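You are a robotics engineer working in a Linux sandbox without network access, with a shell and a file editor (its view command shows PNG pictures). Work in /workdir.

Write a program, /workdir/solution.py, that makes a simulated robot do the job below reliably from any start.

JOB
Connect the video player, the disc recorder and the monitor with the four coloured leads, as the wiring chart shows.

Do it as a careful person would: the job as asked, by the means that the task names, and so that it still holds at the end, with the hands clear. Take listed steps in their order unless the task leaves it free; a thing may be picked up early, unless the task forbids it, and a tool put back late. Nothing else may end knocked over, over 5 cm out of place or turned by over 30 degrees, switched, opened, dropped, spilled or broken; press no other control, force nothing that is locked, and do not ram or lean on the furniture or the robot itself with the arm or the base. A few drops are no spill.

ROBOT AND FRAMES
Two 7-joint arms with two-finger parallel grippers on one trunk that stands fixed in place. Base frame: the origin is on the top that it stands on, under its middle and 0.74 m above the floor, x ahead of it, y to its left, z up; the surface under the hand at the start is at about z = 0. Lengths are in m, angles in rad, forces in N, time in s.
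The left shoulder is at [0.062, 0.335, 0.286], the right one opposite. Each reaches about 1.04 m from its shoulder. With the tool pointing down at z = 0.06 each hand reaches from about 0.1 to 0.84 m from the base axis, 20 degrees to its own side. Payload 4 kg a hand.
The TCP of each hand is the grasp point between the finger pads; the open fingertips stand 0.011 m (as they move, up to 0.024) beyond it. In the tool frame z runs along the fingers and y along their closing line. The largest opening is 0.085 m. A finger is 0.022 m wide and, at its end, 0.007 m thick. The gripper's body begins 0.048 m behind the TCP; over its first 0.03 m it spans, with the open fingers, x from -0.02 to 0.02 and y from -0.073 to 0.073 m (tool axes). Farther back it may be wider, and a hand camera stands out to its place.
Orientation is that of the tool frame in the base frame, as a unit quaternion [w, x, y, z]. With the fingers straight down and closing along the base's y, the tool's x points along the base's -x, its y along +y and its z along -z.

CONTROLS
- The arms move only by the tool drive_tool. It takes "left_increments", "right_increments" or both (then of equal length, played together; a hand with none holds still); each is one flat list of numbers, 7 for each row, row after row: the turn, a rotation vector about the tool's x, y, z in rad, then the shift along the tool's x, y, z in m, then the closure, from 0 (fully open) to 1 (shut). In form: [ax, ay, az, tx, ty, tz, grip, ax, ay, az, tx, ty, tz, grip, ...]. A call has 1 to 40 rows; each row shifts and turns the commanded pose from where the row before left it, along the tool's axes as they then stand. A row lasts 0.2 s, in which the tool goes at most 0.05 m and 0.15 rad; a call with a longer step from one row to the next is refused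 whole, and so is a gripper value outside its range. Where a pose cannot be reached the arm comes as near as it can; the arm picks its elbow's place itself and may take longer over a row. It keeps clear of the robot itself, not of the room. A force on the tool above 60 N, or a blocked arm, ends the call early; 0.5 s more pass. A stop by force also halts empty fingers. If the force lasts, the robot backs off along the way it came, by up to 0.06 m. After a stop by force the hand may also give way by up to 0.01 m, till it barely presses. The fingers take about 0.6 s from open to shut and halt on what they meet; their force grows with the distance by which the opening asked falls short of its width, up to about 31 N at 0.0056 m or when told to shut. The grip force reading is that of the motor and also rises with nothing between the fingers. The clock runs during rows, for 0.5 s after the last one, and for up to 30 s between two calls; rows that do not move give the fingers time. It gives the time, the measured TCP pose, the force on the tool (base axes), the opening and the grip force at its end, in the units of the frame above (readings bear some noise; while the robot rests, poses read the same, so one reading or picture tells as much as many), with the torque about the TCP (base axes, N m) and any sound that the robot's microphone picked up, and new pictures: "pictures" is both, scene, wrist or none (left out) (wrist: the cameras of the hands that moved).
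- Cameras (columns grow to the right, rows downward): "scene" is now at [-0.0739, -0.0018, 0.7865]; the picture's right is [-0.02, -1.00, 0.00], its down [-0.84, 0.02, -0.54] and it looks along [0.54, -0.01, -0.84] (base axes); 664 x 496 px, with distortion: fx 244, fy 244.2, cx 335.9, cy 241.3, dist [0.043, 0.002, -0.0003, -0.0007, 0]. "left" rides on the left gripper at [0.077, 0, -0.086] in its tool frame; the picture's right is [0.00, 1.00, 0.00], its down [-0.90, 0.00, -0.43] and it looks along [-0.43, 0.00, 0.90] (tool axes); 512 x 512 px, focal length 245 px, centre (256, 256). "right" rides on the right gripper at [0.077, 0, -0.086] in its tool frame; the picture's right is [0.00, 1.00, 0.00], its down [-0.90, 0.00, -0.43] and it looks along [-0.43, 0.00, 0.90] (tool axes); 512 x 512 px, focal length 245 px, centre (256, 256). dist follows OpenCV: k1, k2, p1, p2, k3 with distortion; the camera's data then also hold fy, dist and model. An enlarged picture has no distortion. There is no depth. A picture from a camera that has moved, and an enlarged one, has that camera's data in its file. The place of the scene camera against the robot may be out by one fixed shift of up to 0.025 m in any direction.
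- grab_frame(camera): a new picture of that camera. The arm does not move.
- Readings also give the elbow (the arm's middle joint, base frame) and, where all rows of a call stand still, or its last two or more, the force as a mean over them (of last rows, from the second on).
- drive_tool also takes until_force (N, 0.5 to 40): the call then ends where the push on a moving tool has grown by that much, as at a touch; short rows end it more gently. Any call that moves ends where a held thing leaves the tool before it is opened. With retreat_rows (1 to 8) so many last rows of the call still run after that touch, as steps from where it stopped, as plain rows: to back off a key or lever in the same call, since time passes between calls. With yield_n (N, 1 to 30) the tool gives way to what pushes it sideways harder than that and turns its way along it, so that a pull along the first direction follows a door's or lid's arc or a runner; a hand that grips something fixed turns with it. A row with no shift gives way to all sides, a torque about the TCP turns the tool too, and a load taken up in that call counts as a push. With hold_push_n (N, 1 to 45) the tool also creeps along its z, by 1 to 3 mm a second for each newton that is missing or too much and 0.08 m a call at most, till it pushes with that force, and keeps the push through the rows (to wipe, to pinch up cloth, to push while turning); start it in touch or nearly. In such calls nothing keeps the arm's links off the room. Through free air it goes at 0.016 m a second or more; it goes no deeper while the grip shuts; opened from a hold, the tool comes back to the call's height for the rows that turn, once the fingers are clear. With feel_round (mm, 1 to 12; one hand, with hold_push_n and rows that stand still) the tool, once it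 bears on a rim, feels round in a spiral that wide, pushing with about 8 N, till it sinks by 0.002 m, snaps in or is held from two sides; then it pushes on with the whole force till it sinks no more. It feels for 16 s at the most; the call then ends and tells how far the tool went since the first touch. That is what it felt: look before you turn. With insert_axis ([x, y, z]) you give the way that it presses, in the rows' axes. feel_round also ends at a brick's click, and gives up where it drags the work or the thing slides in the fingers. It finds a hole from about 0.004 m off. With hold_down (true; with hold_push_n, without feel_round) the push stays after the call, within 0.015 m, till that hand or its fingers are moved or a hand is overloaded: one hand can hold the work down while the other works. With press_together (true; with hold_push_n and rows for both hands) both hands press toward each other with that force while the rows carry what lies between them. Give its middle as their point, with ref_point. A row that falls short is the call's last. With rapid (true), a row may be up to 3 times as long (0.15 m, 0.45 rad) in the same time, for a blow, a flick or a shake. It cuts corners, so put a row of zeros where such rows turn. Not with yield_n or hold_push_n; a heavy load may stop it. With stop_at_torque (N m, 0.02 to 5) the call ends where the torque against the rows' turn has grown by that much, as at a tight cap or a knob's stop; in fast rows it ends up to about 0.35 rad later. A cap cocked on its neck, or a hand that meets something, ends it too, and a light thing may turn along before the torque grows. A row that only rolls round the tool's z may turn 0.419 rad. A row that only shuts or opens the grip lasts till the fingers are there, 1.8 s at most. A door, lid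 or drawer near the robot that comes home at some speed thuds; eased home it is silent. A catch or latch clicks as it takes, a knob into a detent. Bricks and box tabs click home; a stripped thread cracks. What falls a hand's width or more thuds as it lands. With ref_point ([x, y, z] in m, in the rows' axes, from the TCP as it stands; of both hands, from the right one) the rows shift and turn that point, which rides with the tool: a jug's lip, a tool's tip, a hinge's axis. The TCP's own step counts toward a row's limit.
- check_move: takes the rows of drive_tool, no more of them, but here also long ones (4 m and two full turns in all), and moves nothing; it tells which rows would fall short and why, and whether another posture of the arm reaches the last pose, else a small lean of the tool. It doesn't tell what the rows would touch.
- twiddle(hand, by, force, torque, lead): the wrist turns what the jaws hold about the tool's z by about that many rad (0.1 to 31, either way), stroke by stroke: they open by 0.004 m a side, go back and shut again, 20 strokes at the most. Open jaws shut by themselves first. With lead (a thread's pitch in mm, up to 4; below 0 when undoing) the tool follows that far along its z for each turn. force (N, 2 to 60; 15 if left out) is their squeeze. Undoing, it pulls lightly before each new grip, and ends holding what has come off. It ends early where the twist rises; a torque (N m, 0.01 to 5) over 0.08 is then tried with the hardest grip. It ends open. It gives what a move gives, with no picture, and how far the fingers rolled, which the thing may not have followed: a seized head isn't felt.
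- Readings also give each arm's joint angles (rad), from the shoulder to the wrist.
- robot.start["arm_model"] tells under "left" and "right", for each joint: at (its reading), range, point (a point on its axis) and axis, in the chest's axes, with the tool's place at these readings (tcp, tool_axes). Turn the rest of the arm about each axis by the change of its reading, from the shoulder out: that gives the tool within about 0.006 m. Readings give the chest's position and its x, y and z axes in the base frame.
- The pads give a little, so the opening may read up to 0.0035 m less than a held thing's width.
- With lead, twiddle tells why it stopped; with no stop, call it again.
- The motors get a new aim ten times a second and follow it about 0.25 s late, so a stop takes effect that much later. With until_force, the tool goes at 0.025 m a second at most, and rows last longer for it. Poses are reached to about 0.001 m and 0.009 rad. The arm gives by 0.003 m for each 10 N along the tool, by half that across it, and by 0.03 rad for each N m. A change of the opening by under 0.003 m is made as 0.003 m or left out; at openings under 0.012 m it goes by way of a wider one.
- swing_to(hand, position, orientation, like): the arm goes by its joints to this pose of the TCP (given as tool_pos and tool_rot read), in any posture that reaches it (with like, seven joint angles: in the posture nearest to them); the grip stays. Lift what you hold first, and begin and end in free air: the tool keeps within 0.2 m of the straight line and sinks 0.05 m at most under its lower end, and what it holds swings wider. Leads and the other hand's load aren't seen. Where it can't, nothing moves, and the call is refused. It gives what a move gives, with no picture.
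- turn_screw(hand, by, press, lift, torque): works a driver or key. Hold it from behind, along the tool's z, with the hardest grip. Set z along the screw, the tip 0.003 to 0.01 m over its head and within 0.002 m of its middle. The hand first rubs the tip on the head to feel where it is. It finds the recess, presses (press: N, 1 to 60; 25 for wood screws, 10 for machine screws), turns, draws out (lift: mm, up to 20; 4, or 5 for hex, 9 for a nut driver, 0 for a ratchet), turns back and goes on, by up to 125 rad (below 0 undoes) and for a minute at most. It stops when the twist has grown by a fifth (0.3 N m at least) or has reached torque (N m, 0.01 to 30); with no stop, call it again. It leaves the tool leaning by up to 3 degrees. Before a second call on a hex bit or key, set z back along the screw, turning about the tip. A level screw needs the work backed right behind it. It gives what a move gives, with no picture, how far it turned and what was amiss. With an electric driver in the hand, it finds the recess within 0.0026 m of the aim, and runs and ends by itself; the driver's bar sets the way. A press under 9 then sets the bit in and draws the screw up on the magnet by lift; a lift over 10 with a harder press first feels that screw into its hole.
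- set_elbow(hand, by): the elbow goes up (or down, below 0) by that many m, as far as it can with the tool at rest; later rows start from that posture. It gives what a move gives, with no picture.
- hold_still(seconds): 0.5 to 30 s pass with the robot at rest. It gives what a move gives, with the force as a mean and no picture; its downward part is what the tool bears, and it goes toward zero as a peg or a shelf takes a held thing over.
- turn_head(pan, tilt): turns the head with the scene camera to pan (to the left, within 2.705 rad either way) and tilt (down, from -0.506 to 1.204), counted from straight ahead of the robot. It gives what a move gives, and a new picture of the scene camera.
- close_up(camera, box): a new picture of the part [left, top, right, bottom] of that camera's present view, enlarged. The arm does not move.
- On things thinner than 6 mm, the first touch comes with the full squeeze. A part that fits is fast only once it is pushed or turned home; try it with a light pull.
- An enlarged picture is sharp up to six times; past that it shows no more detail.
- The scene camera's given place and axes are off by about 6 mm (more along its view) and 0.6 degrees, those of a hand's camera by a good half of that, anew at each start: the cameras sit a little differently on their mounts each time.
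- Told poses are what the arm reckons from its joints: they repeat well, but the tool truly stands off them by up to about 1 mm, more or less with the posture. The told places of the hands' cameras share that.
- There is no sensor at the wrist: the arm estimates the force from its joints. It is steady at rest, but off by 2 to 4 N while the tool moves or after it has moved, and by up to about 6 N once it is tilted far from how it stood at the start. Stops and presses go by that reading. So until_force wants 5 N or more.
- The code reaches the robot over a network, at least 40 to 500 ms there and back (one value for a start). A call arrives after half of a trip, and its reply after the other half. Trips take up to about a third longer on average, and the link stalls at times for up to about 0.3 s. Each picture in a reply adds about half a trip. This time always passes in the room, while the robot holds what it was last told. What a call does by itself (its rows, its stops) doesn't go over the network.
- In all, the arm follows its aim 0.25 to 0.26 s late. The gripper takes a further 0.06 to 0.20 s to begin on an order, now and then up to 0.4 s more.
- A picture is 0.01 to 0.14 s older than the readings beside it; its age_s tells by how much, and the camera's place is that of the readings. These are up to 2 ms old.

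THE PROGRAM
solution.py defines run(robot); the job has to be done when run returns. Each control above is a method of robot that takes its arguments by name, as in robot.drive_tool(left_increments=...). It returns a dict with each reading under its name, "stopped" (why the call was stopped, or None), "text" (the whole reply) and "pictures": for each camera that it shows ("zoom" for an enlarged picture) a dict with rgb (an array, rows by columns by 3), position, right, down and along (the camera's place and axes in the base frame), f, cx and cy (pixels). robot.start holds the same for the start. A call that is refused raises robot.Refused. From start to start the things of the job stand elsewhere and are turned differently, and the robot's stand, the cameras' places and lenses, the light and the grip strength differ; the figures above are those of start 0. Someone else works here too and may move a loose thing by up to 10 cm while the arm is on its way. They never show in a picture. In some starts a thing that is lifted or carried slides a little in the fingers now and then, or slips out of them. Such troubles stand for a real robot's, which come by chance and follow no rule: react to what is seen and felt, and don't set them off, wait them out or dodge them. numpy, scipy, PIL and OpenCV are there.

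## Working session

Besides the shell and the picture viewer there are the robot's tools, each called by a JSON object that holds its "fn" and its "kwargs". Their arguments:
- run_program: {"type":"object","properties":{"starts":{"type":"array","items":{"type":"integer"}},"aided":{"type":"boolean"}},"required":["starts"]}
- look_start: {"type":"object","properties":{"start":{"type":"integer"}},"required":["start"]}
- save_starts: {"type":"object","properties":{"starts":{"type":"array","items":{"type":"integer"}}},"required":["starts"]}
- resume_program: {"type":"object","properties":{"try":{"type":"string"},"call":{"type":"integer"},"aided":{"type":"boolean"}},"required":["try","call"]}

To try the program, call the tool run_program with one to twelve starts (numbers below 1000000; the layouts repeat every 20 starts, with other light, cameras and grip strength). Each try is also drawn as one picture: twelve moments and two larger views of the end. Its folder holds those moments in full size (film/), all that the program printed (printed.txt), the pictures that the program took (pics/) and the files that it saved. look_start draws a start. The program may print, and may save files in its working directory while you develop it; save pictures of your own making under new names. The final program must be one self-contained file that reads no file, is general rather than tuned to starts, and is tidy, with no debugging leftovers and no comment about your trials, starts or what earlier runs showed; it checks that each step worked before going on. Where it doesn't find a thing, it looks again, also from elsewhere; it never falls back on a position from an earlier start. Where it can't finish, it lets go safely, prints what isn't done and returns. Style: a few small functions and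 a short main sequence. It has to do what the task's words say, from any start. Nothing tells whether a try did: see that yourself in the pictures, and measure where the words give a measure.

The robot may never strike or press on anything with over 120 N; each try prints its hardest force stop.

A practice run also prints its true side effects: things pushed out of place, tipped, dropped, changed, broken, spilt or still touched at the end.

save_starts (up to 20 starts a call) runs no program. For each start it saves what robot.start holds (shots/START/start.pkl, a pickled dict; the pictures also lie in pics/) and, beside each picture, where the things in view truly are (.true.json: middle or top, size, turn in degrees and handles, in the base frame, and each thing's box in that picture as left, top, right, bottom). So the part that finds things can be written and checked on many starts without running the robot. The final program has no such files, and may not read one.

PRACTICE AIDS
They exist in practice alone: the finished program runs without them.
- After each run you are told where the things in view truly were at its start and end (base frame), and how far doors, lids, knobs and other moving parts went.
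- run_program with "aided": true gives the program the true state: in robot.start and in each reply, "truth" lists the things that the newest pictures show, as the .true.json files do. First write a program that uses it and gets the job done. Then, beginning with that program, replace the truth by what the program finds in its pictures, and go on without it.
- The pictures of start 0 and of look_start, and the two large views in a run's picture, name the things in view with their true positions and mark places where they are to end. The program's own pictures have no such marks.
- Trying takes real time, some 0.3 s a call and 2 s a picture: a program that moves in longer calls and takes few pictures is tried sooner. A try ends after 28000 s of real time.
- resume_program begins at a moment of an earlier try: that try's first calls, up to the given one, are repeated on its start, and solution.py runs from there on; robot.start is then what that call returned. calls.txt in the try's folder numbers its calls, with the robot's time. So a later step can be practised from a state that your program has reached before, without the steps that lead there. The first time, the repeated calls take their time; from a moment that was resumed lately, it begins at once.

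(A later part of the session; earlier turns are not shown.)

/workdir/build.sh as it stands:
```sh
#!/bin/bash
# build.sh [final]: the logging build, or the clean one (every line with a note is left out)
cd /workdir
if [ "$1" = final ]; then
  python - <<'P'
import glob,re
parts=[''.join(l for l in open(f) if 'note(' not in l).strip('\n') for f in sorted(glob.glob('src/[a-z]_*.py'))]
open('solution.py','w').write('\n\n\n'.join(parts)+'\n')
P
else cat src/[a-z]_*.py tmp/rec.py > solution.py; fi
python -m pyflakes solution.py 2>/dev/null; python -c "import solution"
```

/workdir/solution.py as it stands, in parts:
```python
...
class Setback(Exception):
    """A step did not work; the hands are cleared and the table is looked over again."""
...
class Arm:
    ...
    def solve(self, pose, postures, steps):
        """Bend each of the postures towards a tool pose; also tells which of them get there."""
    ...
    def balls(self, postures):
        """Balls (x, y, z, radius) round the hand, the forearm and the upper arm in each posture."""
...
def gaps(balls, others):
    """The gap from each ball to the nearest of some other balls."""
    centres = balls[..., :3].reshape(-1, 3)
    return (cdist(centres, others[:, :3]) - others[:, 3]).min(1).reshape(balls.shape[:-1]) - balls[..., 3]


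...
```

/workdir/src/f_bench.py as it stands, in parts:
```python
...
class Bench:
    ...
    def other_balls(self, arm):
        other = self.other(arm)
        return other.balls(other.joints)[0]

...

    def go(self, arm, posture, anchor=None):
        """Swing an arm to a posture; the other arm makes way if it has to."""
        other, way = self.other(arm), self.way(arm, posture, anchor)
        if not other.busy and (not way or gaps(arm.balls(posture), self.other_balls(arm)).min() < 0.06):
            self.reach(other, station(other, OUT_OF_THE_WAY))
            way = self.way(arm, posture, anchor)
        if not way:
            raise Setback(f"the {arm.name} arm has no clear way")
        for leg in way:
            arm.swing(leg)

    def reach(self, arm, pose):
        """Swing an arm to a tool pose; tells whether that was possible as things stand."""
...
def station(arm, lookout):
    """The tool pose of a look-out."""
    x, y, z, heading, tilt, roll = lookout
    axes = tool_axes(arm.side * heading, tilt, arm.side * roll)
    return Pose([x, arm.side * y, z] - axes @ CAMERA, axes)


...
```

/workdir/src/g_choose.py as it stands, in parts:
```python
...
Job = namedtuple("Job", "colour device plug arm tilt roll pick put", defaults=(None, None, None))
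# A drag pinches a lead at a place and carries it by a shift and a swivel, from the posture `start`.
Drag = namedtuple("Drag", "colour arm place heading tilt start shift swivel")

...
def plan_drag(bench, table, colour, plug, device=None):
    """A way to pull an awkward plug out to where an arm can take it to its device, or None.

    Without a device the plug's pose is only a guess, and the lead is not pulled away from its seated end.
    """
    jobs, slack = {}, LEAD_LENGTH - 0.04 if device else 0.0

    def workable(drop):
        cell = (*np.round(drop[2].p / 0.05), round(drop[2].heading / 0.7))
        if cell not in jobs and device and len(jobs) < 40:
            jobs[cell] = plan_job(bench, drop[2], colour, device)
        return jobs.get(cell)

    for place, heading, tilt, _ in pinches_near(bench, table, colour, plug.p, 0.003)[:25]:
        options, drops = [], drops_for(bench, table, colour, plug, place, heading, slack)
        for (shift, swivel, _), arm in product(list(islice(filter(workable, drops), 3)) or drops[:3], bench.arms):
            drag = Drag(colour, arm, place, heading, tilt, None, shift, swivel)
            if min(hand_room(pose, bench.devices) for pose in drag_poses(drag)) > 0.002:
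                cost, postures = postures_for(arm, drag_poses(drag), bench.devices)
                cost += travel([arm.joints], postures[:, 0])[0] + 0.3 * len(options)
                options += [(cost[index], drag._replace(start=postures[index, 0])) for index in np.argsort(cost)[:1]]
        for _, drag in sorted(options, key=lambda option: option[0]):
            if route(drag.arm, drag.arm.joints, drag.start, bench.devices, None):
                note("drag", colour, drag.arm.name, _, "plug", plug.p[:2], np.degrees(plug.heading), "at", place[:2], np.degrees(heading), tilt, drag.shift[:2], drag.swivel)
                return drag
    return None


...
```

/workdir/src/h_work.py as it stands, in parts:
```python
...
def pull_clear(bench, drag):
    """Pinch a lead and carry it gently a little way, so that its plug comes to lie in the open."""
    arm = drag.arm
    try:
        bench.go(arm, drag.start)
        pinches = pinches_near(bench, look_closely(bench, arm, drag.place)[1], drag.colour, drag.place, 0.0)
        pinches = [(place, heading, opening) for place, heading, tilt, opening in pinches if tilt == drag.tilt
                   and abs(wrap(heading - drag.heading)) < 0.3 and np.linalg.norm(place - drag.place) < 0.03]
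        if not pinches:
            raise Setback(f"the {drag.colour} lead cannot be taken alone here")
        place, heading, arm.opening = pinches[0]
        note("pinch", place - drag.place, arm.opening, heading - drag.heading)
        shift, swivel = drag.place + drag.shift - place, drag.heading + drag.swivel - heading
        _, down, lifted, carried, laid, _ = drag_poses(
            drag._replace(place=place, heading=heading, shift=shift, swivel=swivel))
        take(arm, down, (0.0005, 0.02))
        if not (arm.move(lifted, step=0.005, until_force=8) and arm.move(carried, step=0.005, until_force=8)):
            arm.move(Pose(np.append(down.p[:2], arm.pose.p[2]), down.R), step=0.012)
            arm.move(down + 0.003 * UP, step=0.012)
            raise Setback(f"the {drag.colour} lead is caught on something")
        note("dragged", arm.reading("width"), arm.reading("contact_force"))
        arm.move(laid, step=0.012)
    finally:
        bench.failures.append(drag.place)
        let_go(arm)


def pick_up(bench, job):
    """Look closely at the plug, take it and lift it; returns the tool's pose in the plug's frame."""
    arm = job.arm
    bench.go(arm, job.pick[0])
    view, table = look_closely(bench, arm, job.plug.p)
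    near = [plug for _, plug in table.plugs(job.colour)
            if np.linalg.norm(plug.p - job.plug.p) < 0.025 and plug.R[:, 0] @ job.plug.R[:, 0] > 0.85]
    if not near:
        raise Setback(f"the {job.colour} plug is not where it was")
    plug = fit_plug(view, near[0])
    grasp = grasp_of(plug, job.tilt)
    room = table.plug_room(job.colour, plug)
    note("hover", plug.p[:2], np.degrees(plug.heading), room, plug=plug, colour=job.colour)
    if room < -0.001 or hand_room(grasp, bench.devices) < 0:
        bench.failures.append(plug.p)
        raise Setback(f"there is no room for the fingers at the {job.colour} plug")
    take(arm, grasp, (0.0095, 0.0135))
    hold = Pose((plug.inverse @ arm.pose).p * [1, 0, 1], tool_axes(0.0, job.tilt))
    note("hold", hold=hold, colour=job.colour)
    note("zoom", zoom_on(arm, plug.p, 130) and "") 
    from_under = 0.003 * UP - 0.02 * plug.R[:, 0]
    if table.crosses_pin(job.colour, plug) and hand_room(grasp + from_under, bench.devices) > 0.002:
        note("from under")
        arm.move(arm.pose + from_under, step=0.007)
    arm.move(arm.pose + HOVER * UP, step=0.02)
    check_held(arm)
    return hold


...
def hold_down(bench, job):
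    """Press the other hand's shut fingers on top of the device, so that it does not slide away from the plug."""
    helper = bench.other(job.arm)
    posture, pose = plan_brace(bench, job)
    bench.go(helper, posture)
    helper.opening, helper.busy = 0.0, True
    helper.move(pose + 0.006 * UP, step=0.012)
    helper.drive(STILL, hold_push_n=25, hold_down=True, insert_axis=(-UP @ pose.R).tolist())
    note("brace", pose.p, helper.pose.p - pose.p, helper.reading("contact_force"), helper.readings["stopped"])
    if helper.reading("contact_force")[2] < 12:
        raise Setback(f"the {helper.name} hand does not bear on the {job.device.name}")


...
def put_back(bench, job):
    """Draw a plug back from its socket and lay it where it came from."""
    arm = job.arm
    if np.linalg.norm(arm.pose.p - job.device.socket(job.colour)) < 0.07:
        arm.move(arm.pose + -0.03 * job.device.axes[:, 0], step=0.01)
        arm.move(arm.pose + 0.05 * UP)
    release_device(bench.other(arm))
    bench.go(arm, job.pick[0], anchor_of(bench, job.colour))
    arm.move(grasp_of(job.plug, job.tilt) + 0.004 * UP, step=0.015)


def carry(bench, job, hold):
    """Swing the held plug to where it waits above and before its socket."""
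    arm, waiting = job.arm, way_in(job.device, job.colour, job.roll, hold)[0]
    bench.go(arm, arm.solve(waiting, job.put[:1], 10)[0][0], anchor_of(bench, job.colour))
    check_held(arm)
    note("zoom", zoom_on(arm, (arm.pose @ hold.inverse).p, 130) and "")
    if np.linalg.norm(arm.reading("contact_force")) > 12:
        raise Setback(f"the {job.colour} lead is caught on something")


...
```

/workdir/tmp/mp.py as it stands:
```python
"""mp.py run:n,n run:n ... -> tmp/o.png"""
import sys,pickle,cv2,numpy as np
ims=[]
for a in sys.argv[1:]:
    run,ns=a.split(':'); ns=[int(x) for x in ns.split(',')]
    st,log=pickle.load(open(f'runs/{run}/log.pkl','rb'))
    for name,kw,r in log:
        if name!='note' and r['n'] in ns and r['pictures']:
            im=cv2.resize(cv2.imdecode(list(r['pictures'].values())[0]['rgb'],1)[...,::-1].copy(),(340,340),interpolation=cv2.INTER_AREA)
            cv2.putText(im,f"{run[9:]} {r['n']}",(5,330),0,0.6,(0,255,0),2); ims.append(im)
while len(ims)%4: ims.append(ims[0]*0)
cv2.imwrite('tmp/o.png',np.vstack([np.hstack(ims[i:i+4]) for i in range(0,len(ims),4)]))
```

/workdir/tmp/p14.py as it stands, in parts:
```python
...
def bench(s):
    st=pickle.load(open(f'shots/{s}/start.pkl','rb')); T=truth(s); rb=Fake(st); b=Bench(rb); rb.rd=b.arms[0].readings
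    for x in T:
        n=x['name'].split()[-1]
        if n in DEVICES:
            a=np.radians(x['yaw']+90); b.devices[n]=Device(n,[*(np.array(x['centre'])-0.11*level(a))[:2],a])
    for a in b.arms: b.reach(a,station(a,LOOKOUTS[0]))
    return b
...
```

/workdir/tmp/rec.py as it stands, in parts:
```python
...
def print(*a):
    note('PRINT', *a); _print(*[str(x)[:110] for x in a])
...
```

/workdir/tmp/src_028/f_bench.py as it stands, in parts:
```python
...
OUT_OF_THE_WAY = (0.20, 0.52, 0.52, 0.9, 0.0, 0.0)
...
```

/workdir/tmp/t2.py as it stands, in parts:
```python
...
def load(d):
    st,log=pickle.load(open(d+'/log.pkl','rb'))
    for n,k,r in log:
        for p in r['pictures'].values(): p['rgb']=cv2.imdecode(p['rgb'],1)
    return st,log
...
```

```bash
cd /workdir && cat tmp/calls.py | head -30; python tmp/calls.py 031_start160 80 89 | cut -c1-210; python tmp/calls.py 031_start160 221 229 | cut -c1-210; python tmp/calls.py 031_start169 76 88 | cut -c1-210; python tmp/calls.py 031_start175 139 161 | cut -c1-210; python tmp/mp.py 031_start160:79,206,220,294 031_start175:135,139,146,151
```

```text
import sys,pickle
import numpy as np
np.set_printoptions(linewidth=200,suppress=True,precision=3)
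d,a,b=sys.argv[1],int(sys.argv[2]),int(sys.argv[3])
st,log=pickle.load(open(f'runs/{d}/log.pkl','rb'))
for name,kw,r in log:
    if name!='note' and a<=r['n']<=b:
        if r['pictures']: print(r['n'],name,kw.get('camera')); continue
        h='left' if ('left_increments' in kw or kw.get('hand')=='left') else 'right'
        print(r['n'],name[:5],h[0],r['time_s'],np.array(r[h+'_tool_pos']),r[h+'_contact_force'],r[h+'_width'],r.get('heard') or '',str(r['stopped'] or '')[:60])
80 drive r 197.9 [0.428 0.153 0.045] [0.7, -0.8, -0.8] 0.0361  
81 drive r 199.4 [0.429 0.152 0.025] [0.2, -1.6, 0.0] 0.0361  
82 drive r 200.8 [0.429 0.152 0.026] [-1.3, -2.6, 2.4] 0.012  
83 drive r 203.7 [0.429 0.153 0.074] [-1.2, -1.8, -1.4] 0.0115  
84 drive r 208.2 [0.365 0.205 0.076] [-2.6, -2.8, 1.1] 0.0115  
85 drive r 210.5 [0.429 0.153 0.076] [-2.7, -1.0, -0.7] 0.0115  
86 drive r 212.2 [0.428 0.152 0.028] [-1.2, -2.8, 0.7] 0.0115  
87 drive r 213.4 [0.429 0.152 0.028] [-1.1, -3.1, 0.5] 0.0216  
88 drive r 215.1 [0.422 0.157 0.107] [-1.1, -3.0, -0.7] 0.0216  
89 swing r 219.3 [ 0.232 -0.215  0.286] [0.3, -2.2, -0.9] 0.0216  
221 drive r 502.6 [0.403 0.144 0.046] [-1.0, -1.3, 0.8] 0.0129  
222 drive r 504.0 [0.404 0.143 0.026] [0.3, -3.6, 2.1] 0.0131  
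223 drive r 505.2 [0.404 0.144 0.026] [0.7, -1.6, 2.2] 0.0032  
224 drive r 508.1 [0.404 0.145 0.075] [-1.1, -1.2, -0.1] 0.0032  
225 drive r 514.0 [0.325 0.231 0.077] [1.2, -0.9, 0.3] 0.0032  
226 drive r 516.9 [0.403 0.144 0.077] [-1.4, -0.8, 0.0] 0.0032  
227 drive r 518.8 [0.404 0.143 0.027] [-0.1, -1.0, 1.4] 0.0032  
228 drive r 520.1 [0.404 0.144 0.028] [-0.2, -1.2, 1.4] 0.0221  
229 drive r 521.8 [0.401 0.137 0.108] [0.7, -2.3, -0.2] 0.0221  
76 close_up right
77 drive r 184.4 [0.289 0.403 0.107] [1.7, 1.5, -2.2] 0.012  
78 swing r 186.9 [0.313 0.341 0.084] [1.5, -0.2, 0.2] 0.012  
81 swing r 189.3 [0.321 0.392 0.112] [1.3, -0.4, -1.2] 0.012  
82 swing r 191.4 [0.352 0.391 0.128] [1.1, 2.0, -2.2] 0.012  
83 swing r 193.9 [0.32  0.393 0.111] [0.6, 2.0, -0.7] 0.012  
84 swing r 196.1 [0.288 0.405 0.107] [1.2, 0.8, -0.4] 0.012  
85 drive r 198.0 [0.288 0.405 0.03 ] [1.3, 1.8, 0.1] 0.012  
86 drive r 199.2 [0.288 0.405 0.031] [1.1, 1.5, 0.2] 0.0216  
87 drive r 200.7 [0.289 0.384 0.107] [2.4, 0.3, -0.7] 0.0216  
88 swing r 204.5 [0.395 0.274 0.446] [1.2, 0.7, -0.8] 0.0216  
139 close_up left
140 drive l 341.4 [ 0.194 -0.274  0.108] [-1.5, 0.7, 2.2] 0.0121  
141 swing l 344.2 [ 0.272 -0.271  0.117] [-0.7, 1.8, -0.3] 0.0115  
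143 swing l 347.1 [ 0.352 -0.259  0.127] [-0.6, 2.1, 2.3] 0.0115  
144 swing l 349.5 [ 0.377 -0.159  0.113] [-0.5, 1.2, 1.0] 0.0115  
145 close_up left
146 swing r 355.2 [ 0.475 -0.396  0.424] [-0.6, -2.0, -0.6] 0.0217  
147 swing r 357.9 [ 0.584 -0.179  0.183] [-0.7, -1.4, -0.3] 0.0217  
148 drive r 359.6 [ 0.583 -0.178  0.139] [-2.1, -0.1, -2.2] 0.0  
149 drive r 362.5 [ 0.583 -0.178  0.132] [-11.6, -6.1, 25.9] 0.0  
150 drive l 364.4 [ 0.406 -0.161  0.063] [-1.0, 2.5, 1.7] 0.0115  
151 close_up left
152 drive l 366.5 [ 0.377 -0.159  0.064] [-0.5, 1.3, 0.3] 0.0115  
153 drive l 367.8 [ 0.376 -0.158  0.114] [-0.8, 1.9, 1.5] 0.0115  
154 drive r 369.2 [ 0.583 -0.178  0.177] [-1.3, -0.7, -1.6] 0.022  
156 swing l 372.5 [ 0.351 -0.257  0.127] [-0.7, 1.7, 1.8] 0.0115  
157 swing l 375.0 [ 0.272 -0.268  0.118] [0.0, 1.3, 1.6] 0.0115  
158 swing l 377.4 [ 0.197 -0.271  0.107] [-1.1, 0.7, 1.6] 0.0115  
159 drive l 379.6 [ 0.196 -0.271  0.03 ] [0.4, 1.1, 1.2] 0.0115  
160 drive l 380.9 [ 0.195 -0.271  0.03 ] [0.5, 1.1, 1.3] 0.0217  
161 drive l 382.5 [ 0.202 -0.25   0.105] [-1.7, 2.3, 0.5] 0.0217  
```

```bash
cd /workdir && python - <<'E'
import pickle,numpy as np
st,log=pickle.load(open('runs/031_start160/log.pkl','rb'))
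for name,kw,r in log:
    if name!='note' and r['n'] in (83,84,225,299):
        rows=np.array(kw['right_increments']).reshape(-1,7)
        print(r['n'],len(rows),rows[:,:6].sum(0).round(3),{k:v for k,v in kw.items() if 'incr' not in k})
        print({k:v for k,v in r.items() if not k.startswith(('left','chest','pictures','head'))})
E
grep -E "^ *(83|84|225|299)\b" runs/031_start160/calls.txt | cut -c1-200
```

```text
83 10 [ 0.002  0.005  0.002 -0.007  0.001 -0.049] {'until_force': 8}
{'stopped': None, 'time_s': 203.7, 'right_tool_pos': [0.4292, 0.1527, 0.0743], 'right_tool_rot': [0.071, 0.257, 0.964, -0.02], 'right_contact_force': [-1.2, -1.8, -1.4], 'right_torque': [0.21, 0.0, -0.07], 'right_width': 0.0115, 'right_finger_force': 28.1, 'right_joint angles': [1.021, 0.916, 0.065, 1.194, 0.11, 1.028, 1.583], 'right_elbow': [0.2391, -0.0481, 0.542], "right joints allow a turn about the tool's z of": [5.236, -1.92], 'n': 83}
84 33 [ 0.037 -0.002  0.262  0.159  0.006 -0.028] {'until_force': 8}
{'stopped': None, 'time_s': 208.2, 'right_tool_pos': [0.365, 0.2047, 0.0756], 'right_tool_rot': [0.071, 0.32, 0.945, -0.024], 'right_contact_force': [-2.6, -2.8, 1.1], 'right_torque': [0.63, -0.33, 0.16], 'right_width': 0.0115, 'right_finger_force': 27.6, 'right_joint angles': [1.164, 0.96, 0.089, 1.091, 0.082, 1.122, 1.342], 'right_elbow': [0.202, -0.015, 0.527], 'right hand out of reach, approached as far as the arm can': 'row 18 (row 18: the arm would meet the other arm; short by 0.005 m and 0.0 rad)', "right joints allow a turn about the tool's z of": [1.745, -2.094], 'n': 84}
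225 26 [ 0.001 -0.004  0.    -0.039  0.121  0.003] {'until_force': 8}
{'stopped': None, 'time_s': 514.0, 'right_tool_pos': [0.325, 0.2311, 0.077], 'right_tool_rot': [0.069, -0.498, 0.863, 0.038], 'right_contact_force': [1.2, -0.9, 0.3], 'right_torque': [0.23, 0.19, 0.07], 'right_width': 0.0032, 'right_finger_force': 27.7, 'right_joint angles': [0.724, 1.033, -0.874, 1.316, 0.915, 1.031, 2.466], 'right_elbow': [0.3341, -0.0978, 0.5051], 'right hand out of reach, approached as far as the arm can': 'row 25 (row 25: the arm would meet the other arm; short by 0.004 m and 0.0 rad)', "right joints allow a turn about the tool's z of": [0.0, -0.698], 'n': 225}
299 25 [-0.094 -0.002 -0.247  0.004  0.122 -0.005] {'until_force': 8}
{'stopped': None, 'time_s': 672.0, 'right_tool_pos': [0.3416, 0.2614, 0.0783], 'right_tool_rot': [0.161, -0.369, 0.913, 0.064], 'right_contact_force': [1.3, -2.8, -0.1], 'right_torque': [0.36, 0.15, 0.19], 'right_width': 0.0076, 'right_finger_force': 28.0, 'right_joint angles': [1.005, 0.874, -0.34, 1.401, 0.674, 0.674, 2.232], 'right_elbow': [0.237, -0.0619, 0.558], 'right hand out of reach, approached as far as the arm can': 'row 24 (row 24: the arm would meet the other arm; short by 0.005 m and 0.017 rad)', "right joints allow a turn about the tool's z of": [0.0, -0.698], 'n': 299}
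83 203.7 s drive_tool
84 208.2 s drive_tool
225 514.0 s drive_tool
299 672.0 s drive_tool
```

View /workdir/tmp/o.png

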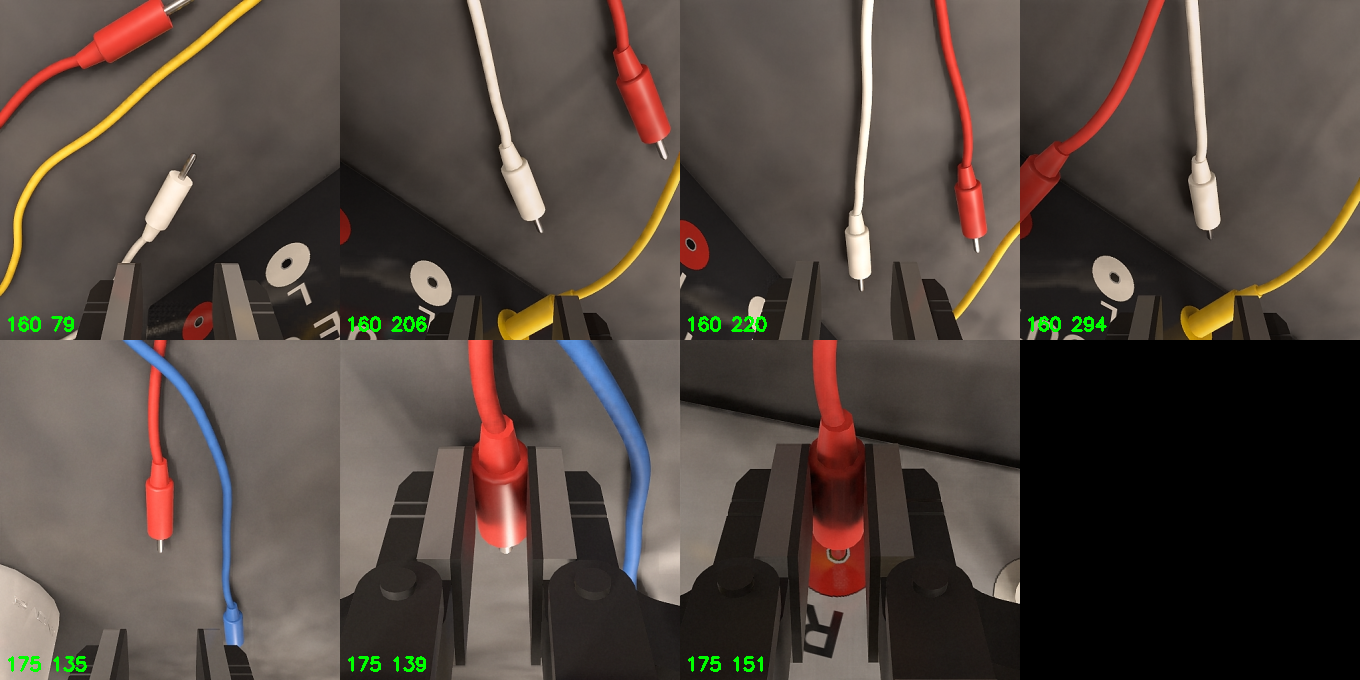

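```bash
cd /workdir && python - <<'E'
def sub(f,a,b):
    s=open(f).read(); assert s.count(a)==1,(f,a,s.count(a)); open(f,'w').write(s.replace(a,b))
sub('src/f_bench.py','''    def go(self, arm, posture, anchor=None):
        """Swing an arm to a posture; the other arm makes way if it has to."""
        other, way = self.other(arm), self.way(arm, posture, anchor)
        if not other.busy and (not way or gaps(arm.balls(posture), self.other_balls(arm)).min() < 0.06):
            self.reach(other, station(other, OUT_OF_THE_WAY))
            way = self.way(arm, posture, anchor)
''','''    def go(self, arm, postures, anchor=None):
        """Swing an arm to the first of some postures; the other arm makes way if it hinders any of them."""
        other, way = self.other(arm), self.way(arm, postures[0], anchor)
        if not other.busy and (not way or gaps(arm.balls(postures), self.other_balls(arm)).min() < 0.06):
            self.reach(other, station(other, OUT_OF_THE_WAY))
            way = self.way(arm, postures[0], anchor)
''')
g='src/g_choose.py'
sub(g,'''# A drag pinches a lead at a place and carries it by a shift and a swivel, from the posture `start`.
Drag = namedtuple("Drag", "colour arm place heading tilt start shift swivel")''','''# A drag pinches a lead at a place and carries it by a shift and a swivel, through the arm's `postures`.
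Drag = namedtuple("Drag", "colour arm place heading tilt shift swivel postures", defaults=(None,))''')
sub(g,'Drag(colour, arm, place, heading, tilt, None, shift, swivel)','Drag(colour, arm, place, heading, tilt, shift, swivel)')
sub(g,'drag._replace(start=postures[index, 0])','drag._replace(postures=postures[index])')
sub(g,'drag.arm.joints, drag.start,','drag.arm.joints, drag.postures[0],')
h='src/h_work.py'
sub(h,'bench.go(arm, drag.start)','bench.go(arm, drag.postures)')
sub(h,'''    bench.go(arm, job.pick[0])
''','''    bench.go(arm, job.pick)
''')
sub(h,'bench.go(helper, posture)','bench.go(helper, [posture])')
sub(h,'bench.go(arm, job.pick[0], anchor_of','bench.go(arm, job.pick, anchor_of')
sub(h,'arm.solve(waiting, job.put[:1], 10)[0][0], anchor_of','arm.solve(waiting, job.put[:1], 10)[0], anchor_of')
sub(h,'raise Setback(f"the {drag.colour} lead is caught on something")','raise Setback(f"the {drag.colour} lead cannot be carried that way")')
E
grep -n "\.go(\|\.start\b" src/*.py; bash build.sh final; python tmp/lint.py; awk 'length>120' solution.py | wc -l; wc -l solution.py; grep -nE "note|print\(|open\(|pickle|truth|trial|earlier|TODO|debug" solution.py; grep -nE " +$" solution.py | head
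```

```text
src/d_arm.py:9:        model = robot.start["arm_model"][name]
src/d_arm.py:10:        chest, axes = np.array(robot.start["chest position"]), np.array(robot.start["chest axes"])
src/f_bench.py:7:        readings = dict(robot.start)
src/h_work.py:46:        bench.go(arm, drag.postures)
src/h_work.py:72:    bench.go(arm, job.pick)
src/h_work.py:121:    bench.go(helper, [posture])
src/h_work.py:208:    bench.go(arm, job.pick, anchor_of(bench, job.colour))
src/h_work.py:215:    bench.go(arm, arm.solve(waiting, job.put[:1], 10)[0], anchor_of(bench, job.colour))
unused top {'run'}
Setback unused methods []
Pose unused methods []
Device unused methods []
View unused methods []
LeadMap unused methods []
Arm unused methods []
Bench unused methods []
120 functions; longest [(21, 'outline'), (23, 'pick_up'), (23, 'pull_clear'), (24, 'drops_for'), (25, 'plan_drag'), (28, 'spot_socket')]
no doc ['__init__', '__init__', '__init__', 'call', 'look', '__init__', 'run']
0
1324 solution.py
1311:            print("Setback:", setback)
1320:        print("Not done: the three devices cannot be made out, so no lead is connected.")
1324:        print(f"Not done: the {colour} plug is not in the {device.name}.")
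```

```bash
cd /workdir && cp solution.py tmp/sol_032_final.py && md5sum solution.py
```

```text
03a986e650006f58a78c4c1c20b860cd  solution.py
```

{"fn": "run_program", "kwargs": {"starts": [180,193,189,191,199,183,184,187,188,192,196,195]}}

```text
start 180: the program ran to its end; ended at 693 s after 299 calls; force stops 0; side effects: none; picture: runs/032_start180/film.png
truly, at the start (base frame, m): yellow lead middle [0.397, 0.128, 0.003]; yellow plug middle [0.379, 0.35, 0.006], turned 5.0 degrees; yellow plug middle [0.427, -0.092, 0.006], turned -169.0 degrees; white lead middle [0.407, -0.052, 0.004]; white plug middle [0.433, 0.152, 0.006], turned -162.0 degrees; white plug middle [0.356, -0.264, 0.006], turned 1.0 degrees; red lead middle [0.369, -0.023, 0.003]; red plug middle [0.372, 0.196, 0.006], turned -16.0 degrees; red plug middle [0.414, -0.24, 0.006], turned -169.0 degrees; blue lead middle [0.24, -0.124, 0.003]; blue plug middle [0.215, 0.098, 0.006], turned 7.0 degrees; blue plug middle [0.261, -0.346, 0.006], turned -175.0 degrees; video monitor middle [0.585, -0.344, 0.117], turned -89.0 degrees; disc recorder middle [0.585, -0.075, 0.055], turned -90.0 degrees; video player middle [0.585, 0.27, 0.05], turned -90.0 degrees
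truly, at the end (base frame, m): yellow lead middle [0.359, 0.126, 0.02]; yellow plug middle [0.463, 0.23, 0.042], turned 92.0 degrees; yellow plug middle [0.463, 0.03, 0.042], turned 90.0 degrees; white lead middle [0.369, 0.05, 0.018]; white plug middle [0.463, 0.18, 0.042], turned 90.0 degrees; white plug middle [0.463, -0.02, 0.042], turned 85.0 degrees; red lead middle [0.358, 0.01, 0.021]; red plug middle [0.463, 0.13, 0.042], turned -90.0 degrees; red plug middle [0.463, -0.07, 0.042], turned -114.0 degrees; blue lead middle [0.378, -0.149, 0.026]; blue plug middle [0.463, -0.135, 0.042], turned -90.0 degrees; blue plug middle [0.462, -0.275, 0.042], turned -90.0 degrees; video monitor middle [0.585, -0.344, 0.117], turned -89.0 degrees; video player middle [0.585, 0.27, 0.05], turned -90.0 degrees
Setback: there is no room for the fingers at the red plug
Setback: there is no room for the fingers at the red plug

start 193: the program ran to its end; ended at 638 s after 265 calls; force stops 0; side effects: none; picture: runs/032_start193/film.png
truly, at the start (base frame, m): yellow lead middle [0.302, 0.054, 0.003]; yellow plug middle [0.292, 0.277, 0.006], turned 3.0 degrees; yellow plug middle [0.307, -0.169, 0.006], turned -179.0 degrees; white lead middle [0.253, 0.059, 0.003]; white plug middle [0.237, 0.281, 0.006], turned 4.0 degrees; white plug middle [0.266, -0.164, 0.006], turned -177.0 degrees; red lead middle [0.155, -0.004, 0.003]; red plug middle [0.118, 0.216, 0.006], turned 11.0 degrees; red plug middle [0.189, -0.224, 0.006], turned -172.0 degrees; blue lead middle [0.14, -0.211, 0.003]; blue plug middle [0.158, 0.011, 0.006], turned -174.0 degrees; blue plug middle [0.119, -0.433, 0.006], turned 172.0 degrees; video monitor middle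 [0.426, -0.453, 0.117], turned -96.0 degrees; disc recorder middle [0.468, -0.18, 0.055], turned -90.0 degrees; video player middle [0.459, 0.177, 0.05], turned -82.0 degrees; leaflet middle [0.734, -0.1, 0.133], turned 90.0 degrees
truly, at the end (base frame, m): yellow lead middle [0.233, 0.017, 0.021]; yellow plug middle [0.344, 0.12, 0.042], turned -80.0 degrees; yellow plug middle [0.346, -0.076, 0.042], turned -91.0 degrees; white lead middle [0.237, -0.029, 0.021]; white plug middle [0.352, 0.07, 0.042], turned 94.0 degrees; white plug middle [0.346, -0.125, 0.042], turned -92.0 degrees; red lead middle [0.256, -0.115, 0.024]; red plug middle [0.359, 0.021, 0.042], turned -80.0 degrees; red plug middle [0.346, -0.176, 0.042], turned -91.0 degrees; blue lead middle [0.246, -0.248, 0.033]; blue plug middle [0.346, -0.24, 0.042], turned -90.0 degrees; blue plug middle [0.312, -0.37, 0.042], turned 84.0 degrees; video monitor middle [0.426, -0.453, 0.117], turned -96.0 degrees; video player middle [0.459, 0.177, 0.05], turned -82.0 degrees; disc recorder middle [0.468, -0.18, 0.055], turned -90.0 degrees

start 189: the program ran to its end; ended at 838 s after 340 calls; force stops 0; side effects: none; picture: runs/032_start189/film.png
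truly, at the start (base frame, m): yellow lead middle [0.365, 0.193, 0.003]; yellow plug middle [0.386, 0.415, 0.006], turned -5.0 degrees; yellow plug middle [0.341, -0.028, 0.006], turned 174.0 degrees; white lead middle [0.289, 0.211, 0.003]; white plug middle [0.288, 0.434, 0.006], turned 0.0 degrees; white plug middle [0.286, -0.012, 0.006], turned 179.0 degrees; red lead middle [0.168, 0.047, 0.003]; red plug middle [0.208, 0.265, 0.006], turned -6.0 degrees; red plug middle [0.121, -0.171, 0.006], turned 168.0 degrees; blue lead middle [0.165, 0.174, 0.003]; blue plug middle [0.184, -0.048, 0.006], turned -172.0 degrees; disc recorder middle [0.526, 0.017, 0.055], turned -92.0 degrees; video player middle [0.535, 0.37, 0.05], turned -90.0 degrees; video monitor middle [0.509, -0.257, 0.117], turned -98.0 degrees
truly, at the end (base frame, m): yellow lead middle [0.3, 0.229, 0.021]; yellow plug middle [0.413, 0.33, 0.042], turned -90.0 degrees; yellow plug middle [0.407, 0.125, 0.042], turned 96.0 degrees; white lead middle [0.299, 0.179, 0.021]; white plug middle [0.413, 0.28, 0.042], turned 86.0 degrees; white plug middle [0.405, 0.075, 0.042], turned 160.0 degrees; red lead middle [0.299, 0.12, 0.024]; red plug middle [0.413, 0.23, 0.042], turned -88.0 degrees; red plug middle [0.404, 0.025, 0.042], turned -94.0 degrees; blue lead middle [0.288, -0.096, 0.021]; blue plug middle [0.402, -0.04, 0.042], turned 88.0 degrees; blue plug middle [0.399, -0.17, 0.042], turned 81.0 degrees; video monitor middle [0.51, -0.257, 0.117], turned -98.0 degrees; video player middle [0.535, 0.37, 0.05], turned -90.0 degrees
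Setback: the right hand does not hold what it should
Setback: the player's yellow socket is not before the plug
Setback: there is no room for the fingers at the blue plug
Setback: there is no room for the fingers at the blue plug

start 191: the program ran to its end; ended at 568 s after 268 calls; force stops 0; side effects: none; picture: runs/032_start191/film.png
truly, at the start (base frame, m): yellow lead middle [0.406, 0.099, 0.003]; yellow plug middle [0.403, 0.322, 0.006], turned 1.0 degrees; yellow plug middle [0.405, -0.124, 0.006], turned 180.0 degrees; white lead middle [0.33, 0.041, 0.003]; white plug middle [0.359, 0.262, 0.006], turned -7.0 degrees; white plug middle [0.297, -0.179, 0.006], turned 171.0 degrees; red lead middle [0.287, 0.148, 0.003]; red plug middle [0.296, 0.371, 0.006], turned -2.0 degrees; red plug middle [0.273, -0.074, 0.006], turned 173.0 degrees; blue lead middle [0.27, -0.073, 0.003]; blue plug middle [0.254, 0.149, 0.006], turned 4.0 degrees; blue plug middle [0.281, -0.296, 0.006], turned -177.0 degrees; video player middle [0.553, 0.272, 0.05], turned -86.0 degrees; disc recorder middle [0.563, -0.073, 0.055], turned -89.0 degrees; video monitor middle [0.507, -0.375, 0.117], turned -120.0 degrees
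truly, at the end (base frame, m): yellow lead middle [0.334, 0.099, 0.02]; yellow plug middle [0.434, 0.224, 0.042], turned -85.0 degrees; yellow plug middle [0.439, 0.03, 0.042], turned -89.0 degrees; white lead middle [0.327, 0.078, 0.021]; white plug middle [0.437, 0.174, 0.042], turned -82.0 degrees; white plug middle [0.44, -0.02, 0.042], turned 128.0 degrees; red lead middle [0.33, 0.03, 0.022]; red plug middle [0.441, 0.124, 0.042], turned 91.0 degrees; red plug middle [0.441, -0.07, 0.042], turned -89.0 degrees; blue lead middle [0.322, -0.179, 0.025]; blue plug middle [0.442, -0.135, 0.042], turned -89.0 degrees; blue plug middle [0.435, -0.254, 0.042], turned -122.0 degrees; video monitor middle [0.507, -0.375, 0.117], turned -120.0 degrees; video player middle [0.553, 0.272, 0.05], turned -86.0 degrees
Setback: there is no room for the fingers at the blue plug

start 199: the program ran to its end; ended at 759 s after 355 calls; force stops 1, the hardest at 60 N; side effects: none; picture: runs/032_start199/film.png
truly, at the start (base frame, m): yellow lead middle [0.403, 0.127, 0.003]; yellow plug middle [0.412, 0.35, 0.006], turned -2.0 degrees; yellow plug middle [0.39, -0.095, 0.006], turned 177.0 degrees; white lead middle [0.357, 0.215, 0.003]; white plug middle [0.364, 0.437, 0.006], turned -2.0 degrees; white plug middle [0.345, -0.008, 0.006], turned 177.0 degrees; red lead middle [0.247, -0.005, 0.003]; red plug middle [0.233, 0.217, 0.006], turned 4.0 degrees; red plug middle [0.257, -0.228, 0.006], turned -178.0 degrees; blue lead middle [0.325, -0.029, 0.003]; blue plug middle [0.308, 0.193, 0.006], turned 5.0 degrees; blue plug middle [0.339, -0.252, 0.006], turned -177.0 degrees; video player middle [0.582, 0.322, 0.05], turned -88.0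 degrees; disc recorder middle [0.585, -0.025, 0.055], turned -90.0 degrees; video monitor middle [0.539, -0.305, 0.117], turned -101.0 degrees
truly, at the end (base frame, m): yellow lead middle [0.351, 0.181, 0.021]; yellow plug middle [0.462, 0.279, 0.042], turned -88.0 degrees; yellow plug middle [0.463, 0.08, 0.042], turned -95.0 degrees; white lead middle [0.352, 0.131, 0.02]; white plug middle [0.463, 0.229, 0.042], turned 89.0 degrees; white plug middle [0.463, 0.03, 0.042], turned 113.0 degrees; red lead middle [0.352, 0.078, 0.022]; red plug middle [0.465, 0.179, 0.042], turned -87.0 degrees; red plug middle [0.463, -0.02, 0.042], turned -91.0 degrees; blue lead middle [0.332, -0.136, 0.021]; blue plug middle [0.463, -0.085, 0.042], turned -92.0 degrees; blue plug middle [0.434, -0.212, 0.042], turned 80.0 degrees; video monitor middle [0.54, -0.305, 0.117], turned -101.0 degrees; video player middle [0.583, 0.322, 0.05], turned -88.0 degrees
Setback: the player's yellow socket is not before the plug
Setback: the player's red socket is not before the plug
Setback: the way to the player's yellow socket is blocked
Setback: there is no room for the fingers at the blue plug

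start 183: the program ran to its end; ended at 519 s after 232 calls; force stops 0; side effects: none; picture: runs/032_start183/film.png
truly, at the start (base frame, m): yellow lead middle [0.381, 0.233, 0.003]; yellow plug middle [0.397, 0.456, 0.006], turned -4.0 degrees; yellow plug middle [0.36, 0.011, 0.006], turned 175.0 degrees; white lead middle [0.279, 0.052, 0.003]; white plug middle [0.249, 0.273, 0.006], turned 8.0 degrees; white plug middle [0.305, -0.169, 0.006], turned -173.0 degrees; red lead middle [0.25, 0.137, 0.003]; red plug middle [0.214, 0.357, 0.006], turned 10.0 degrees; red plug middle [0.282, -0.084, 0.006], turned -172.0 degrees; blue lead middle [0.183, 0.006, 0.003]; blue plug middle [0.182, 0.229, 0.006], turned 0.0 degrees; blue plug middle [0.18, -0.217, 0.006], turned 179.0 degrees; disc recorder middle [0.566, 0.025, 0.055], turned -88.0 degrees; video monitor middle [0.504, -0.25, 0.117], turned -98.0 degrees; video player middle [0.568, 0.372, 0.05], turned -83.0 degrees
truly, at the end (base frame, m): yellow lead middle [0.334, 0.22, 0.021]; yellow plug middle [0.451, 0.318, 0.042], turned -82.0 degrees; yellow plug middle [0.44, 0.126, 0.042], turned 98.0 degrees; white lead middle [0.338, 0.165, 0.022]; white plug middle [0.457, 0.268, 0.042], turned 85.0 degrees; white plug middle [0.442, 0.076, 0.042], turned -91.0 degrees; red lead middle [0.341, 0.123, 0.023]; red plug middle [0.463, 0.219, 0.042], turned -81.0 degrees; red plug middle [0.443, 0.026, 0.042], turned -90.0 degrees; blue lead middle [0.304, -0.085, 0.022]; blue plug middle [0.446, -0.039, 0.042], turned -88.0 degrees; blue plug middle [0.395, -0.163, 0.042], turned -100.0 degrees; video monitor middle [0.505, -0.25, 0.117], turned -99.0 degrees; video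 player middle [0.568, 0.372, 0.05], turned -83.0 degrees

start 184: the program ran to its end; ended at 432 s after 217 calls; force stops 0; side effects: none; picture: runs/032_start184/film.png
truly, at the start (base frame, m): yellow lead middle [0.332, 0.111, 0.003]; yellow plug middle [0.274, 0.326, 0.006], turned 15.0 degrees; yellow plug middle [0.385, -0.105, 0.006], turned -166.0 degrees; white lead middle [0.248, 0.073, 0.003]; white plug middle [0.234, 0.296, 0.006], turned 4.0 degrees; white plug middle [0.257, -0.15, 0.006], turned -178.0 degrees; red lead middle [0.272, -0.001, 0.003]; red plug middle [0.263, 0.222, 0.006], turned 3.0 degrees; red plug middle [0.278, -0.224, 0.006], turned -179.0 degrees; blue lead middle [0.179, 0.05, 0.003]; blue plug middle [0.188, 0.273, 0.006], turned -2.0 degrees; blue plug middle [0.165, -0.173, 0.006], turned 176.0 degrees; video monitor middle [0.501, -0.349, 0.117], turned -100.0 degrees; disc recorder middle [0.535, -0.075, 0.055], turned -90.0 degrees; video player middle [0.522, 0.268, 0.05], turned -94.0 degrees
truly, at the end (base frame, m): yellow lead middle [0.296, 0.133, 0.021]; yellow plug middle [0.398, 0.236, 0.042], turned 85.0 degrees; yellow plug middle [0.413, 0.03, 0.042], turned -90.0 degrees; white lead middle [0.295, 0.079, 0.022]; white plug middle [0.395, 0.186, 0.042], turned -93.0 degrees; white plug middle [0.413, -0.02, 0.042], turned -91.0 degrees; red lead middle [0.293, 0.032, 0.021]; red plug middle [0.391, 0.136, 0.042], turned 84.0 degrees; red plug middle [0.413, -0.07, 0.042], turned -94.0 degrees; blue lead middle [0.285, -0.189, 0.022]; blue plug middle [0.413, -0.135, 0.042], turned -88.0 degrees; blue plug middle [0.394, -0.259, 0.042], turned -108.0 degrees; video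 monitor middle [0.502, -0.349, 0.117], turned -100.0 degrees; video player middle [0.522, 0.268, 0.05], turned -94.0 degrees; disc recorder middle [0.535, -0.075, 0.055], turned -90.0 degrees

start 187: the program ran to its end; ended at 606 s after 292 calls; force stops 0; side effects: none; picture: runs/032_start187/film.png
truly, at the start (base frame, m): yellow lead middle [0.369, 0.058, 0.003]; yellow plug middle [0.356, 0.28, 0.006], turned 3.0 degrees; yellow plug middle [0.377, -0.165, 0.006], turned -178.0 degrees; white lead middle [0.416, 0.173, 0.003]; white plug middle [0.403, 0.396, 0.006], turned 3.0 degrees; white plug middle [0.424, -0.05, 0.006], turned -178.0 degrees; red lead middle [0.319, -0.055, 0.003]; red plug middle [0.296, 0.166, 0.006], turned 7.0 degrees; red plug middle [0.339, -0.278, 0.006], turned -175.0 degrees; blue lead middle [0.174, -0.041, 0.003]; blue plug middle [0.221, 0.177, 0.006], turned -12.0 degrees; blue plug middle [0.124, -0.258, 0.006], turned 167.0 degrees; video monitor middle [0.578, -0.35, 0.117], turned -92.0 degrees; video player middle [0.557, 0.264, 0.05], turned -88.0 degrees; disc recorder middle [0.577, -0.075, 0.055], turned -87.0 degrees
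truly, at the end (base frame, m): yellow lead middle [0.333, 0.117, 0.02]; yellow plug middle [0.437, 0.221, 0.042], turned 90.0 degrees; yellow plug middle [0.45, 0.025, 0.042], turned -89.0 degrees; white lead middle [0.433, 0.293, 0.003]; white plug middle [0.419, 0.499, 0.006], turned -118.0 degrees; white plug middle [0.435, 0.073, 0.006], turned -3.0 degrees; red lead middle [0.337, 0.012, 0.02]; red plug middle [0.44, 0.121, 0.042], turned 63.0 degrees; red plug middle [0.455, -0.075, 0.042], turned -92.0 degrees; blue lead middle [0.365, -0.16, 0.026]; blue plug middle [0.458, -0.14, 0.042], turned -88.0 degrees; blue plug middle [0.461, -0.273, 0.042], turned 105.0 degrees; video monitor middle [0.579, -0.349, 0.117], turned -93.0 degrees; video player middle [0.557, 0.264, 0.05], turned -88.0 degrees
Setback: the left hand does not hold what it should
Setback: the left hand does not hold what it should
Setback: the left hand does not hold what it should
Setback: the white lead cannot be carried that way
Setback: the left hand does not hold what it should
Not done: the white plug is not in the player.
Not done: the white plug is not in the recorder.

start 188: the program ran to its end; ended at 502 s after 252 calls; force stops 0; side effects: none; picture: runs/032_start188/film.png
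truly, at the start (base frame, m): yellow lead middle [0.372, 0.23, 0.003]; yellow plug middle [0.351, 0.452, 0.006], turned 6.0 degrees; yellow plug middle [0.389, 0.008, 0.006], turned -176.0 degrees; white lead middle [0.235, 0.047, 0.004]; white plug middle [0.269, 0.267, 0.006], turned -5.0 degrees; white plug middle [0.195, -0.172, 0.006], turned 170.0 degrees; red lead middle [0.247, 0.117, 0.003]; red plug middle [0.245, 0.34, 0.006], turned 1.0 degrees; red plug middle [0.25, -0.106, 0.006], turned 179.0 degrees; blue lead middle [0.151, 0.053, 0.003]; blue plug middle [0.188, 0.273, 0.006], turned -9.0 degrees; blue plug middle [0.111, -0.166, 0.006], turned 169.0 degrees; disc recorder middle [0.53, -0.028, 0.055], turned -92.0 degrees; video monitor middle [0.463, -0.323, 0.117], turned -114.0 degrees; video player middle [0.539, 0.311, 0.05], turned -90.0 degrees; leaflet middle [0.784, 0.05, 0.133], turned 90.0 degrees
truly, at the end (base frame, m): yellow lead middle [0.303, 0.18, 0.02]; yellow plug middle [0.417, 0.271, 0.042], turned 86.0 degrees; yellow plug middle [0.412, 0.081, 0.042], turned 101.0 degrees; white lead middle [0.302, 0.121, 0.022]; white plug middle [0.417, 0.221, 0.042], turned -82.0 degrees; white plug middle [0.41, 0.031, 0.042], turned -92.0 degrees; red lead middle [0.3, 0.081, 0.023]; red plug middle [0.418, 0.171, 0.042], turned -88.0 degrees; red plug middle [0.408, -0.019, 0.042], turned -93.0 degrees; blue lead middle [0.277, -0.121, 0.021]; blue plug middle [0.406, -0.084, 0.042], turned -73.0 degrees; blue plug middle [0.379, -0.21, 0.042], turned -115.0 degrees; video monitor middle [0.463, -0.323, 0.117], turned -114.0 degrees; video player middle [0.539, 0.311, 0.05], turned -90.0 degrees

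start 192: the program ran to its end; ended at 449 s after 212 calls; force stops 0; side effects: none; picture: runs/032_start192/film.png
truly, at the start (base frame, m): yellow lead middle [0.38, 0.093, 0.003]; yellow plug middle [0.363, 0.316, 0.006], turned 4.0 degrees; yellow plug middle [0.392, -0.129, 0.006], turned -176.0 degrees; white lead middle [0.31, -0.004, 0.003]; white plug middle [0.341, 0.214, 0.006], turned -1.0 degrees; white plug middle [0.278, -0.223, 0.006], turned 173.0 degrees; red lead middle [0.344, 0.014, 0.003]; red plug middle [0.286, 0.229, 0.006], turned 7.0 degrees; red plug middle [0.402, -0.201, 0.006], turned -164.0 degrees; blue lead middle [0.193, -0.074, 0.003]; blue plug middle [0.221, 0.147, 0.006], turned -7.0 degrees; blue plug middle [0.161, -0.295, 0.006], turned 171.0 degrees; video player middle [0.559, 0.275, 0.05], turned -91.0 degrees; disc recorder middle [0.585, -0.075, 0.055], turned -90.0 degrees; video monitor middle [0.583, -0.354, 0.117], turned -90.0 degrees
truly, at the end (base frame, m): yellow lead middle [0.34, 0.127, 0.022]; yellow plug middle [0.436, 0.237, 0.042], turned 88.0 degrees; yellow plug middle [0.463, 0.03, 0.042], turned -85.0 degrees; white lead middle [0.341, 0.075, 0.02]; white plug middle [0.435, 0.187, 0.042], turned 86.0 degrees; white plug middle [0.463, -0.02, 0.042], turned -92.0 degrees; red lead middle [0.343, 0.045, 0.021]; red plug middle [0.434, 0.137, 0.042], turned 84.0 degrees; red plug middle [0.463, -0.07, 0.042], turned -93.0 degrees; blue lead middle [0.346, -0.212, 0.021]; blue plug middle [0.463, -0.135, 0.042], turned 95.0 degrees; blue plug middle [0.461, -0.285, 0.042], turned -93.0 degrees; video monitor middle [0.583, -0.354, 0.117], turned -90.0 degrees; video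 player middle [0.559, 0.275, 0.05], turned -91.0 degrees

start 196: the program ran to its end; ended at 461 s after 225 calls; force stops 0; side effects: none; picture: runs/032_start196/film.png
truly, at the start (base frame, m): yellow lead middle [0.415, 0.016, 0.003]; yellow plug middle [0.412, 0.239, 0.006], turned 1.0 degrees; yellow plug middle [0.413, -0.207, 0.006], turned 180.0 degrees; white lead middle [0.326, -0.013, 0.003]; white plug middle [0.338, 0.21, 0.006], turned -3.0 degrees; white plug middle [0.309, -0.235, 0.006], turned 176.0 degrees; red lead middle [0.285, 0.027, 0.003]; red plug middle [0.29, 0.25, 0.006], turned -1.0 degrees; red plug middle [0.276, -0.196, 0.006], turned 177.0 degrees; blue lead middle [0.221, -0.101, 0.003]; blue plug middle [0.235, 0.121, 0.006], turned -4.0 degrees; blue plug middle [0.203, -0.324, 0.006], turned 175.0 degrees; video monitor middle [0.547, -0.388, 0.117], turned -90.0 degrees; disc recorder middle [0.579, -0.128, 0.055], turned -92.0 degrees; video player middle [0.552, 0.214, 0.05], turned -91.0 degrees; leaflet middle [0.834, -0.05, 0.133], turned 90.0 degrees
truly, at the end (base frame, m): yellow lead middle [0.334, 0.065, 0.025]; yellow plug middle [0.429, 0.175, 0.042], turned -92.0 degrees; yellow plug middle [0.461, -0.019, 0.042], turned -92.0 degrees; white lead middle [0.333, 0.034, 0.022]; white plug middle [0.428, 0.126, 0.042], turned -91.0 degrees; white plug middle [0.459, -0.069, 0.042], turned -96.0 degrees; red lead middle [0.331, -0.025, 0.022]; red plug middle [0.428, 0.076, 0.042], turned -89.0 degrees; red plug middle [0.457, -0.119, 0.042], turned -94.0 degrees; blue lead middle [0.325, -0.244, 0.021]; blue plug middle [0.455, -0.184, 0.042], turned -89.0 degrees; blue plug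 middle [0.428, -0.316, 0.042], turned 91.0 degrees; video monitor middle [0.549, -0.388, 0.117], turned -91.0 degrees; video player middle [0.552, 0.214, 0.05], turned -91.0 degrees

start 195: the program ran to its end; ended at 532 s after 248 calls; force stops 0; side effects: none; picture: runs/032_start195/film.png
truly, at the start (base frame, m): yellow lead middle [0.354, -0.072, 0.003]; yellow plug middle [0.386, 0.149, 0.006], turned -10.0 degrees; yellow plug middle [0.307, -0.29, 0.006], turned 163.0 degrees; white lead middle [0.331, 0.014, 0.003]; white plug middle [0.348, 0.236, 0.006], turned -3.0 degrees; white plug middle [0.294, -0.206, 0.006], turned 167.0 degrees; red lead middle [0.242, -0.096, 0.003]; red plug middle [0.281, 0.123, 0.006], turned -13.0 degrees; red plug middle [0.181, -0.308, 0.006], turned 156.0 degrees; blue lead middle [0.205, -0.173, 0.003]; blue plug middle [0.213, 0.047, 0.006], turned -15.0 degrees; blue plug middle [0.203, -0.392, 0.006], turned 168.0 degrees; video player middle [0.563, 0.172, 0.05], turned -91.0 degrees; disc recorder middle [0.56, -0.18, 0.055], turned -93.0 degrees
truly, at the end (base frame, m): yellow lead middle [0.333, 0.024, 0.026]; yellow plug middle [0.44, 0.135, 0.042], turned -91.0 degrees; yellow plug middle [0.445, -0.068, 0.042], turned -94.0 degrees; white lead middle [0.33, -0.014, 0.022]; white plug middle [0.439, 0.085, 0.042], turned -90.0 degrees; white plug middle [0.442, -0.118, 0.042], turned -94.0 degrees; red lead middle [0.329, -0.069, 0.021]; red plug middle [0.438, 0.035, 0.042], turned -89.0 degrees; red plug middle [0.439, -0.168, 0.042], turned 92.0 degrees; blue lead middle [0.374, -0.258, 0.025]; blue plug middle [0.435, -0.232, 0.042], turned -96.0 degrees; blue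 plug middle [0.463, -0.375, 0.042], turned -92.0 degrees; disc recorder middle [0.561, -0.18, 0.055], turned -93.0 degrees; video player middle [0.563, 0.172, 0.05], turned -91.0 degrees; video monitor middle [0.585, -0.445, 0.117], turned -90.0 degrees
```

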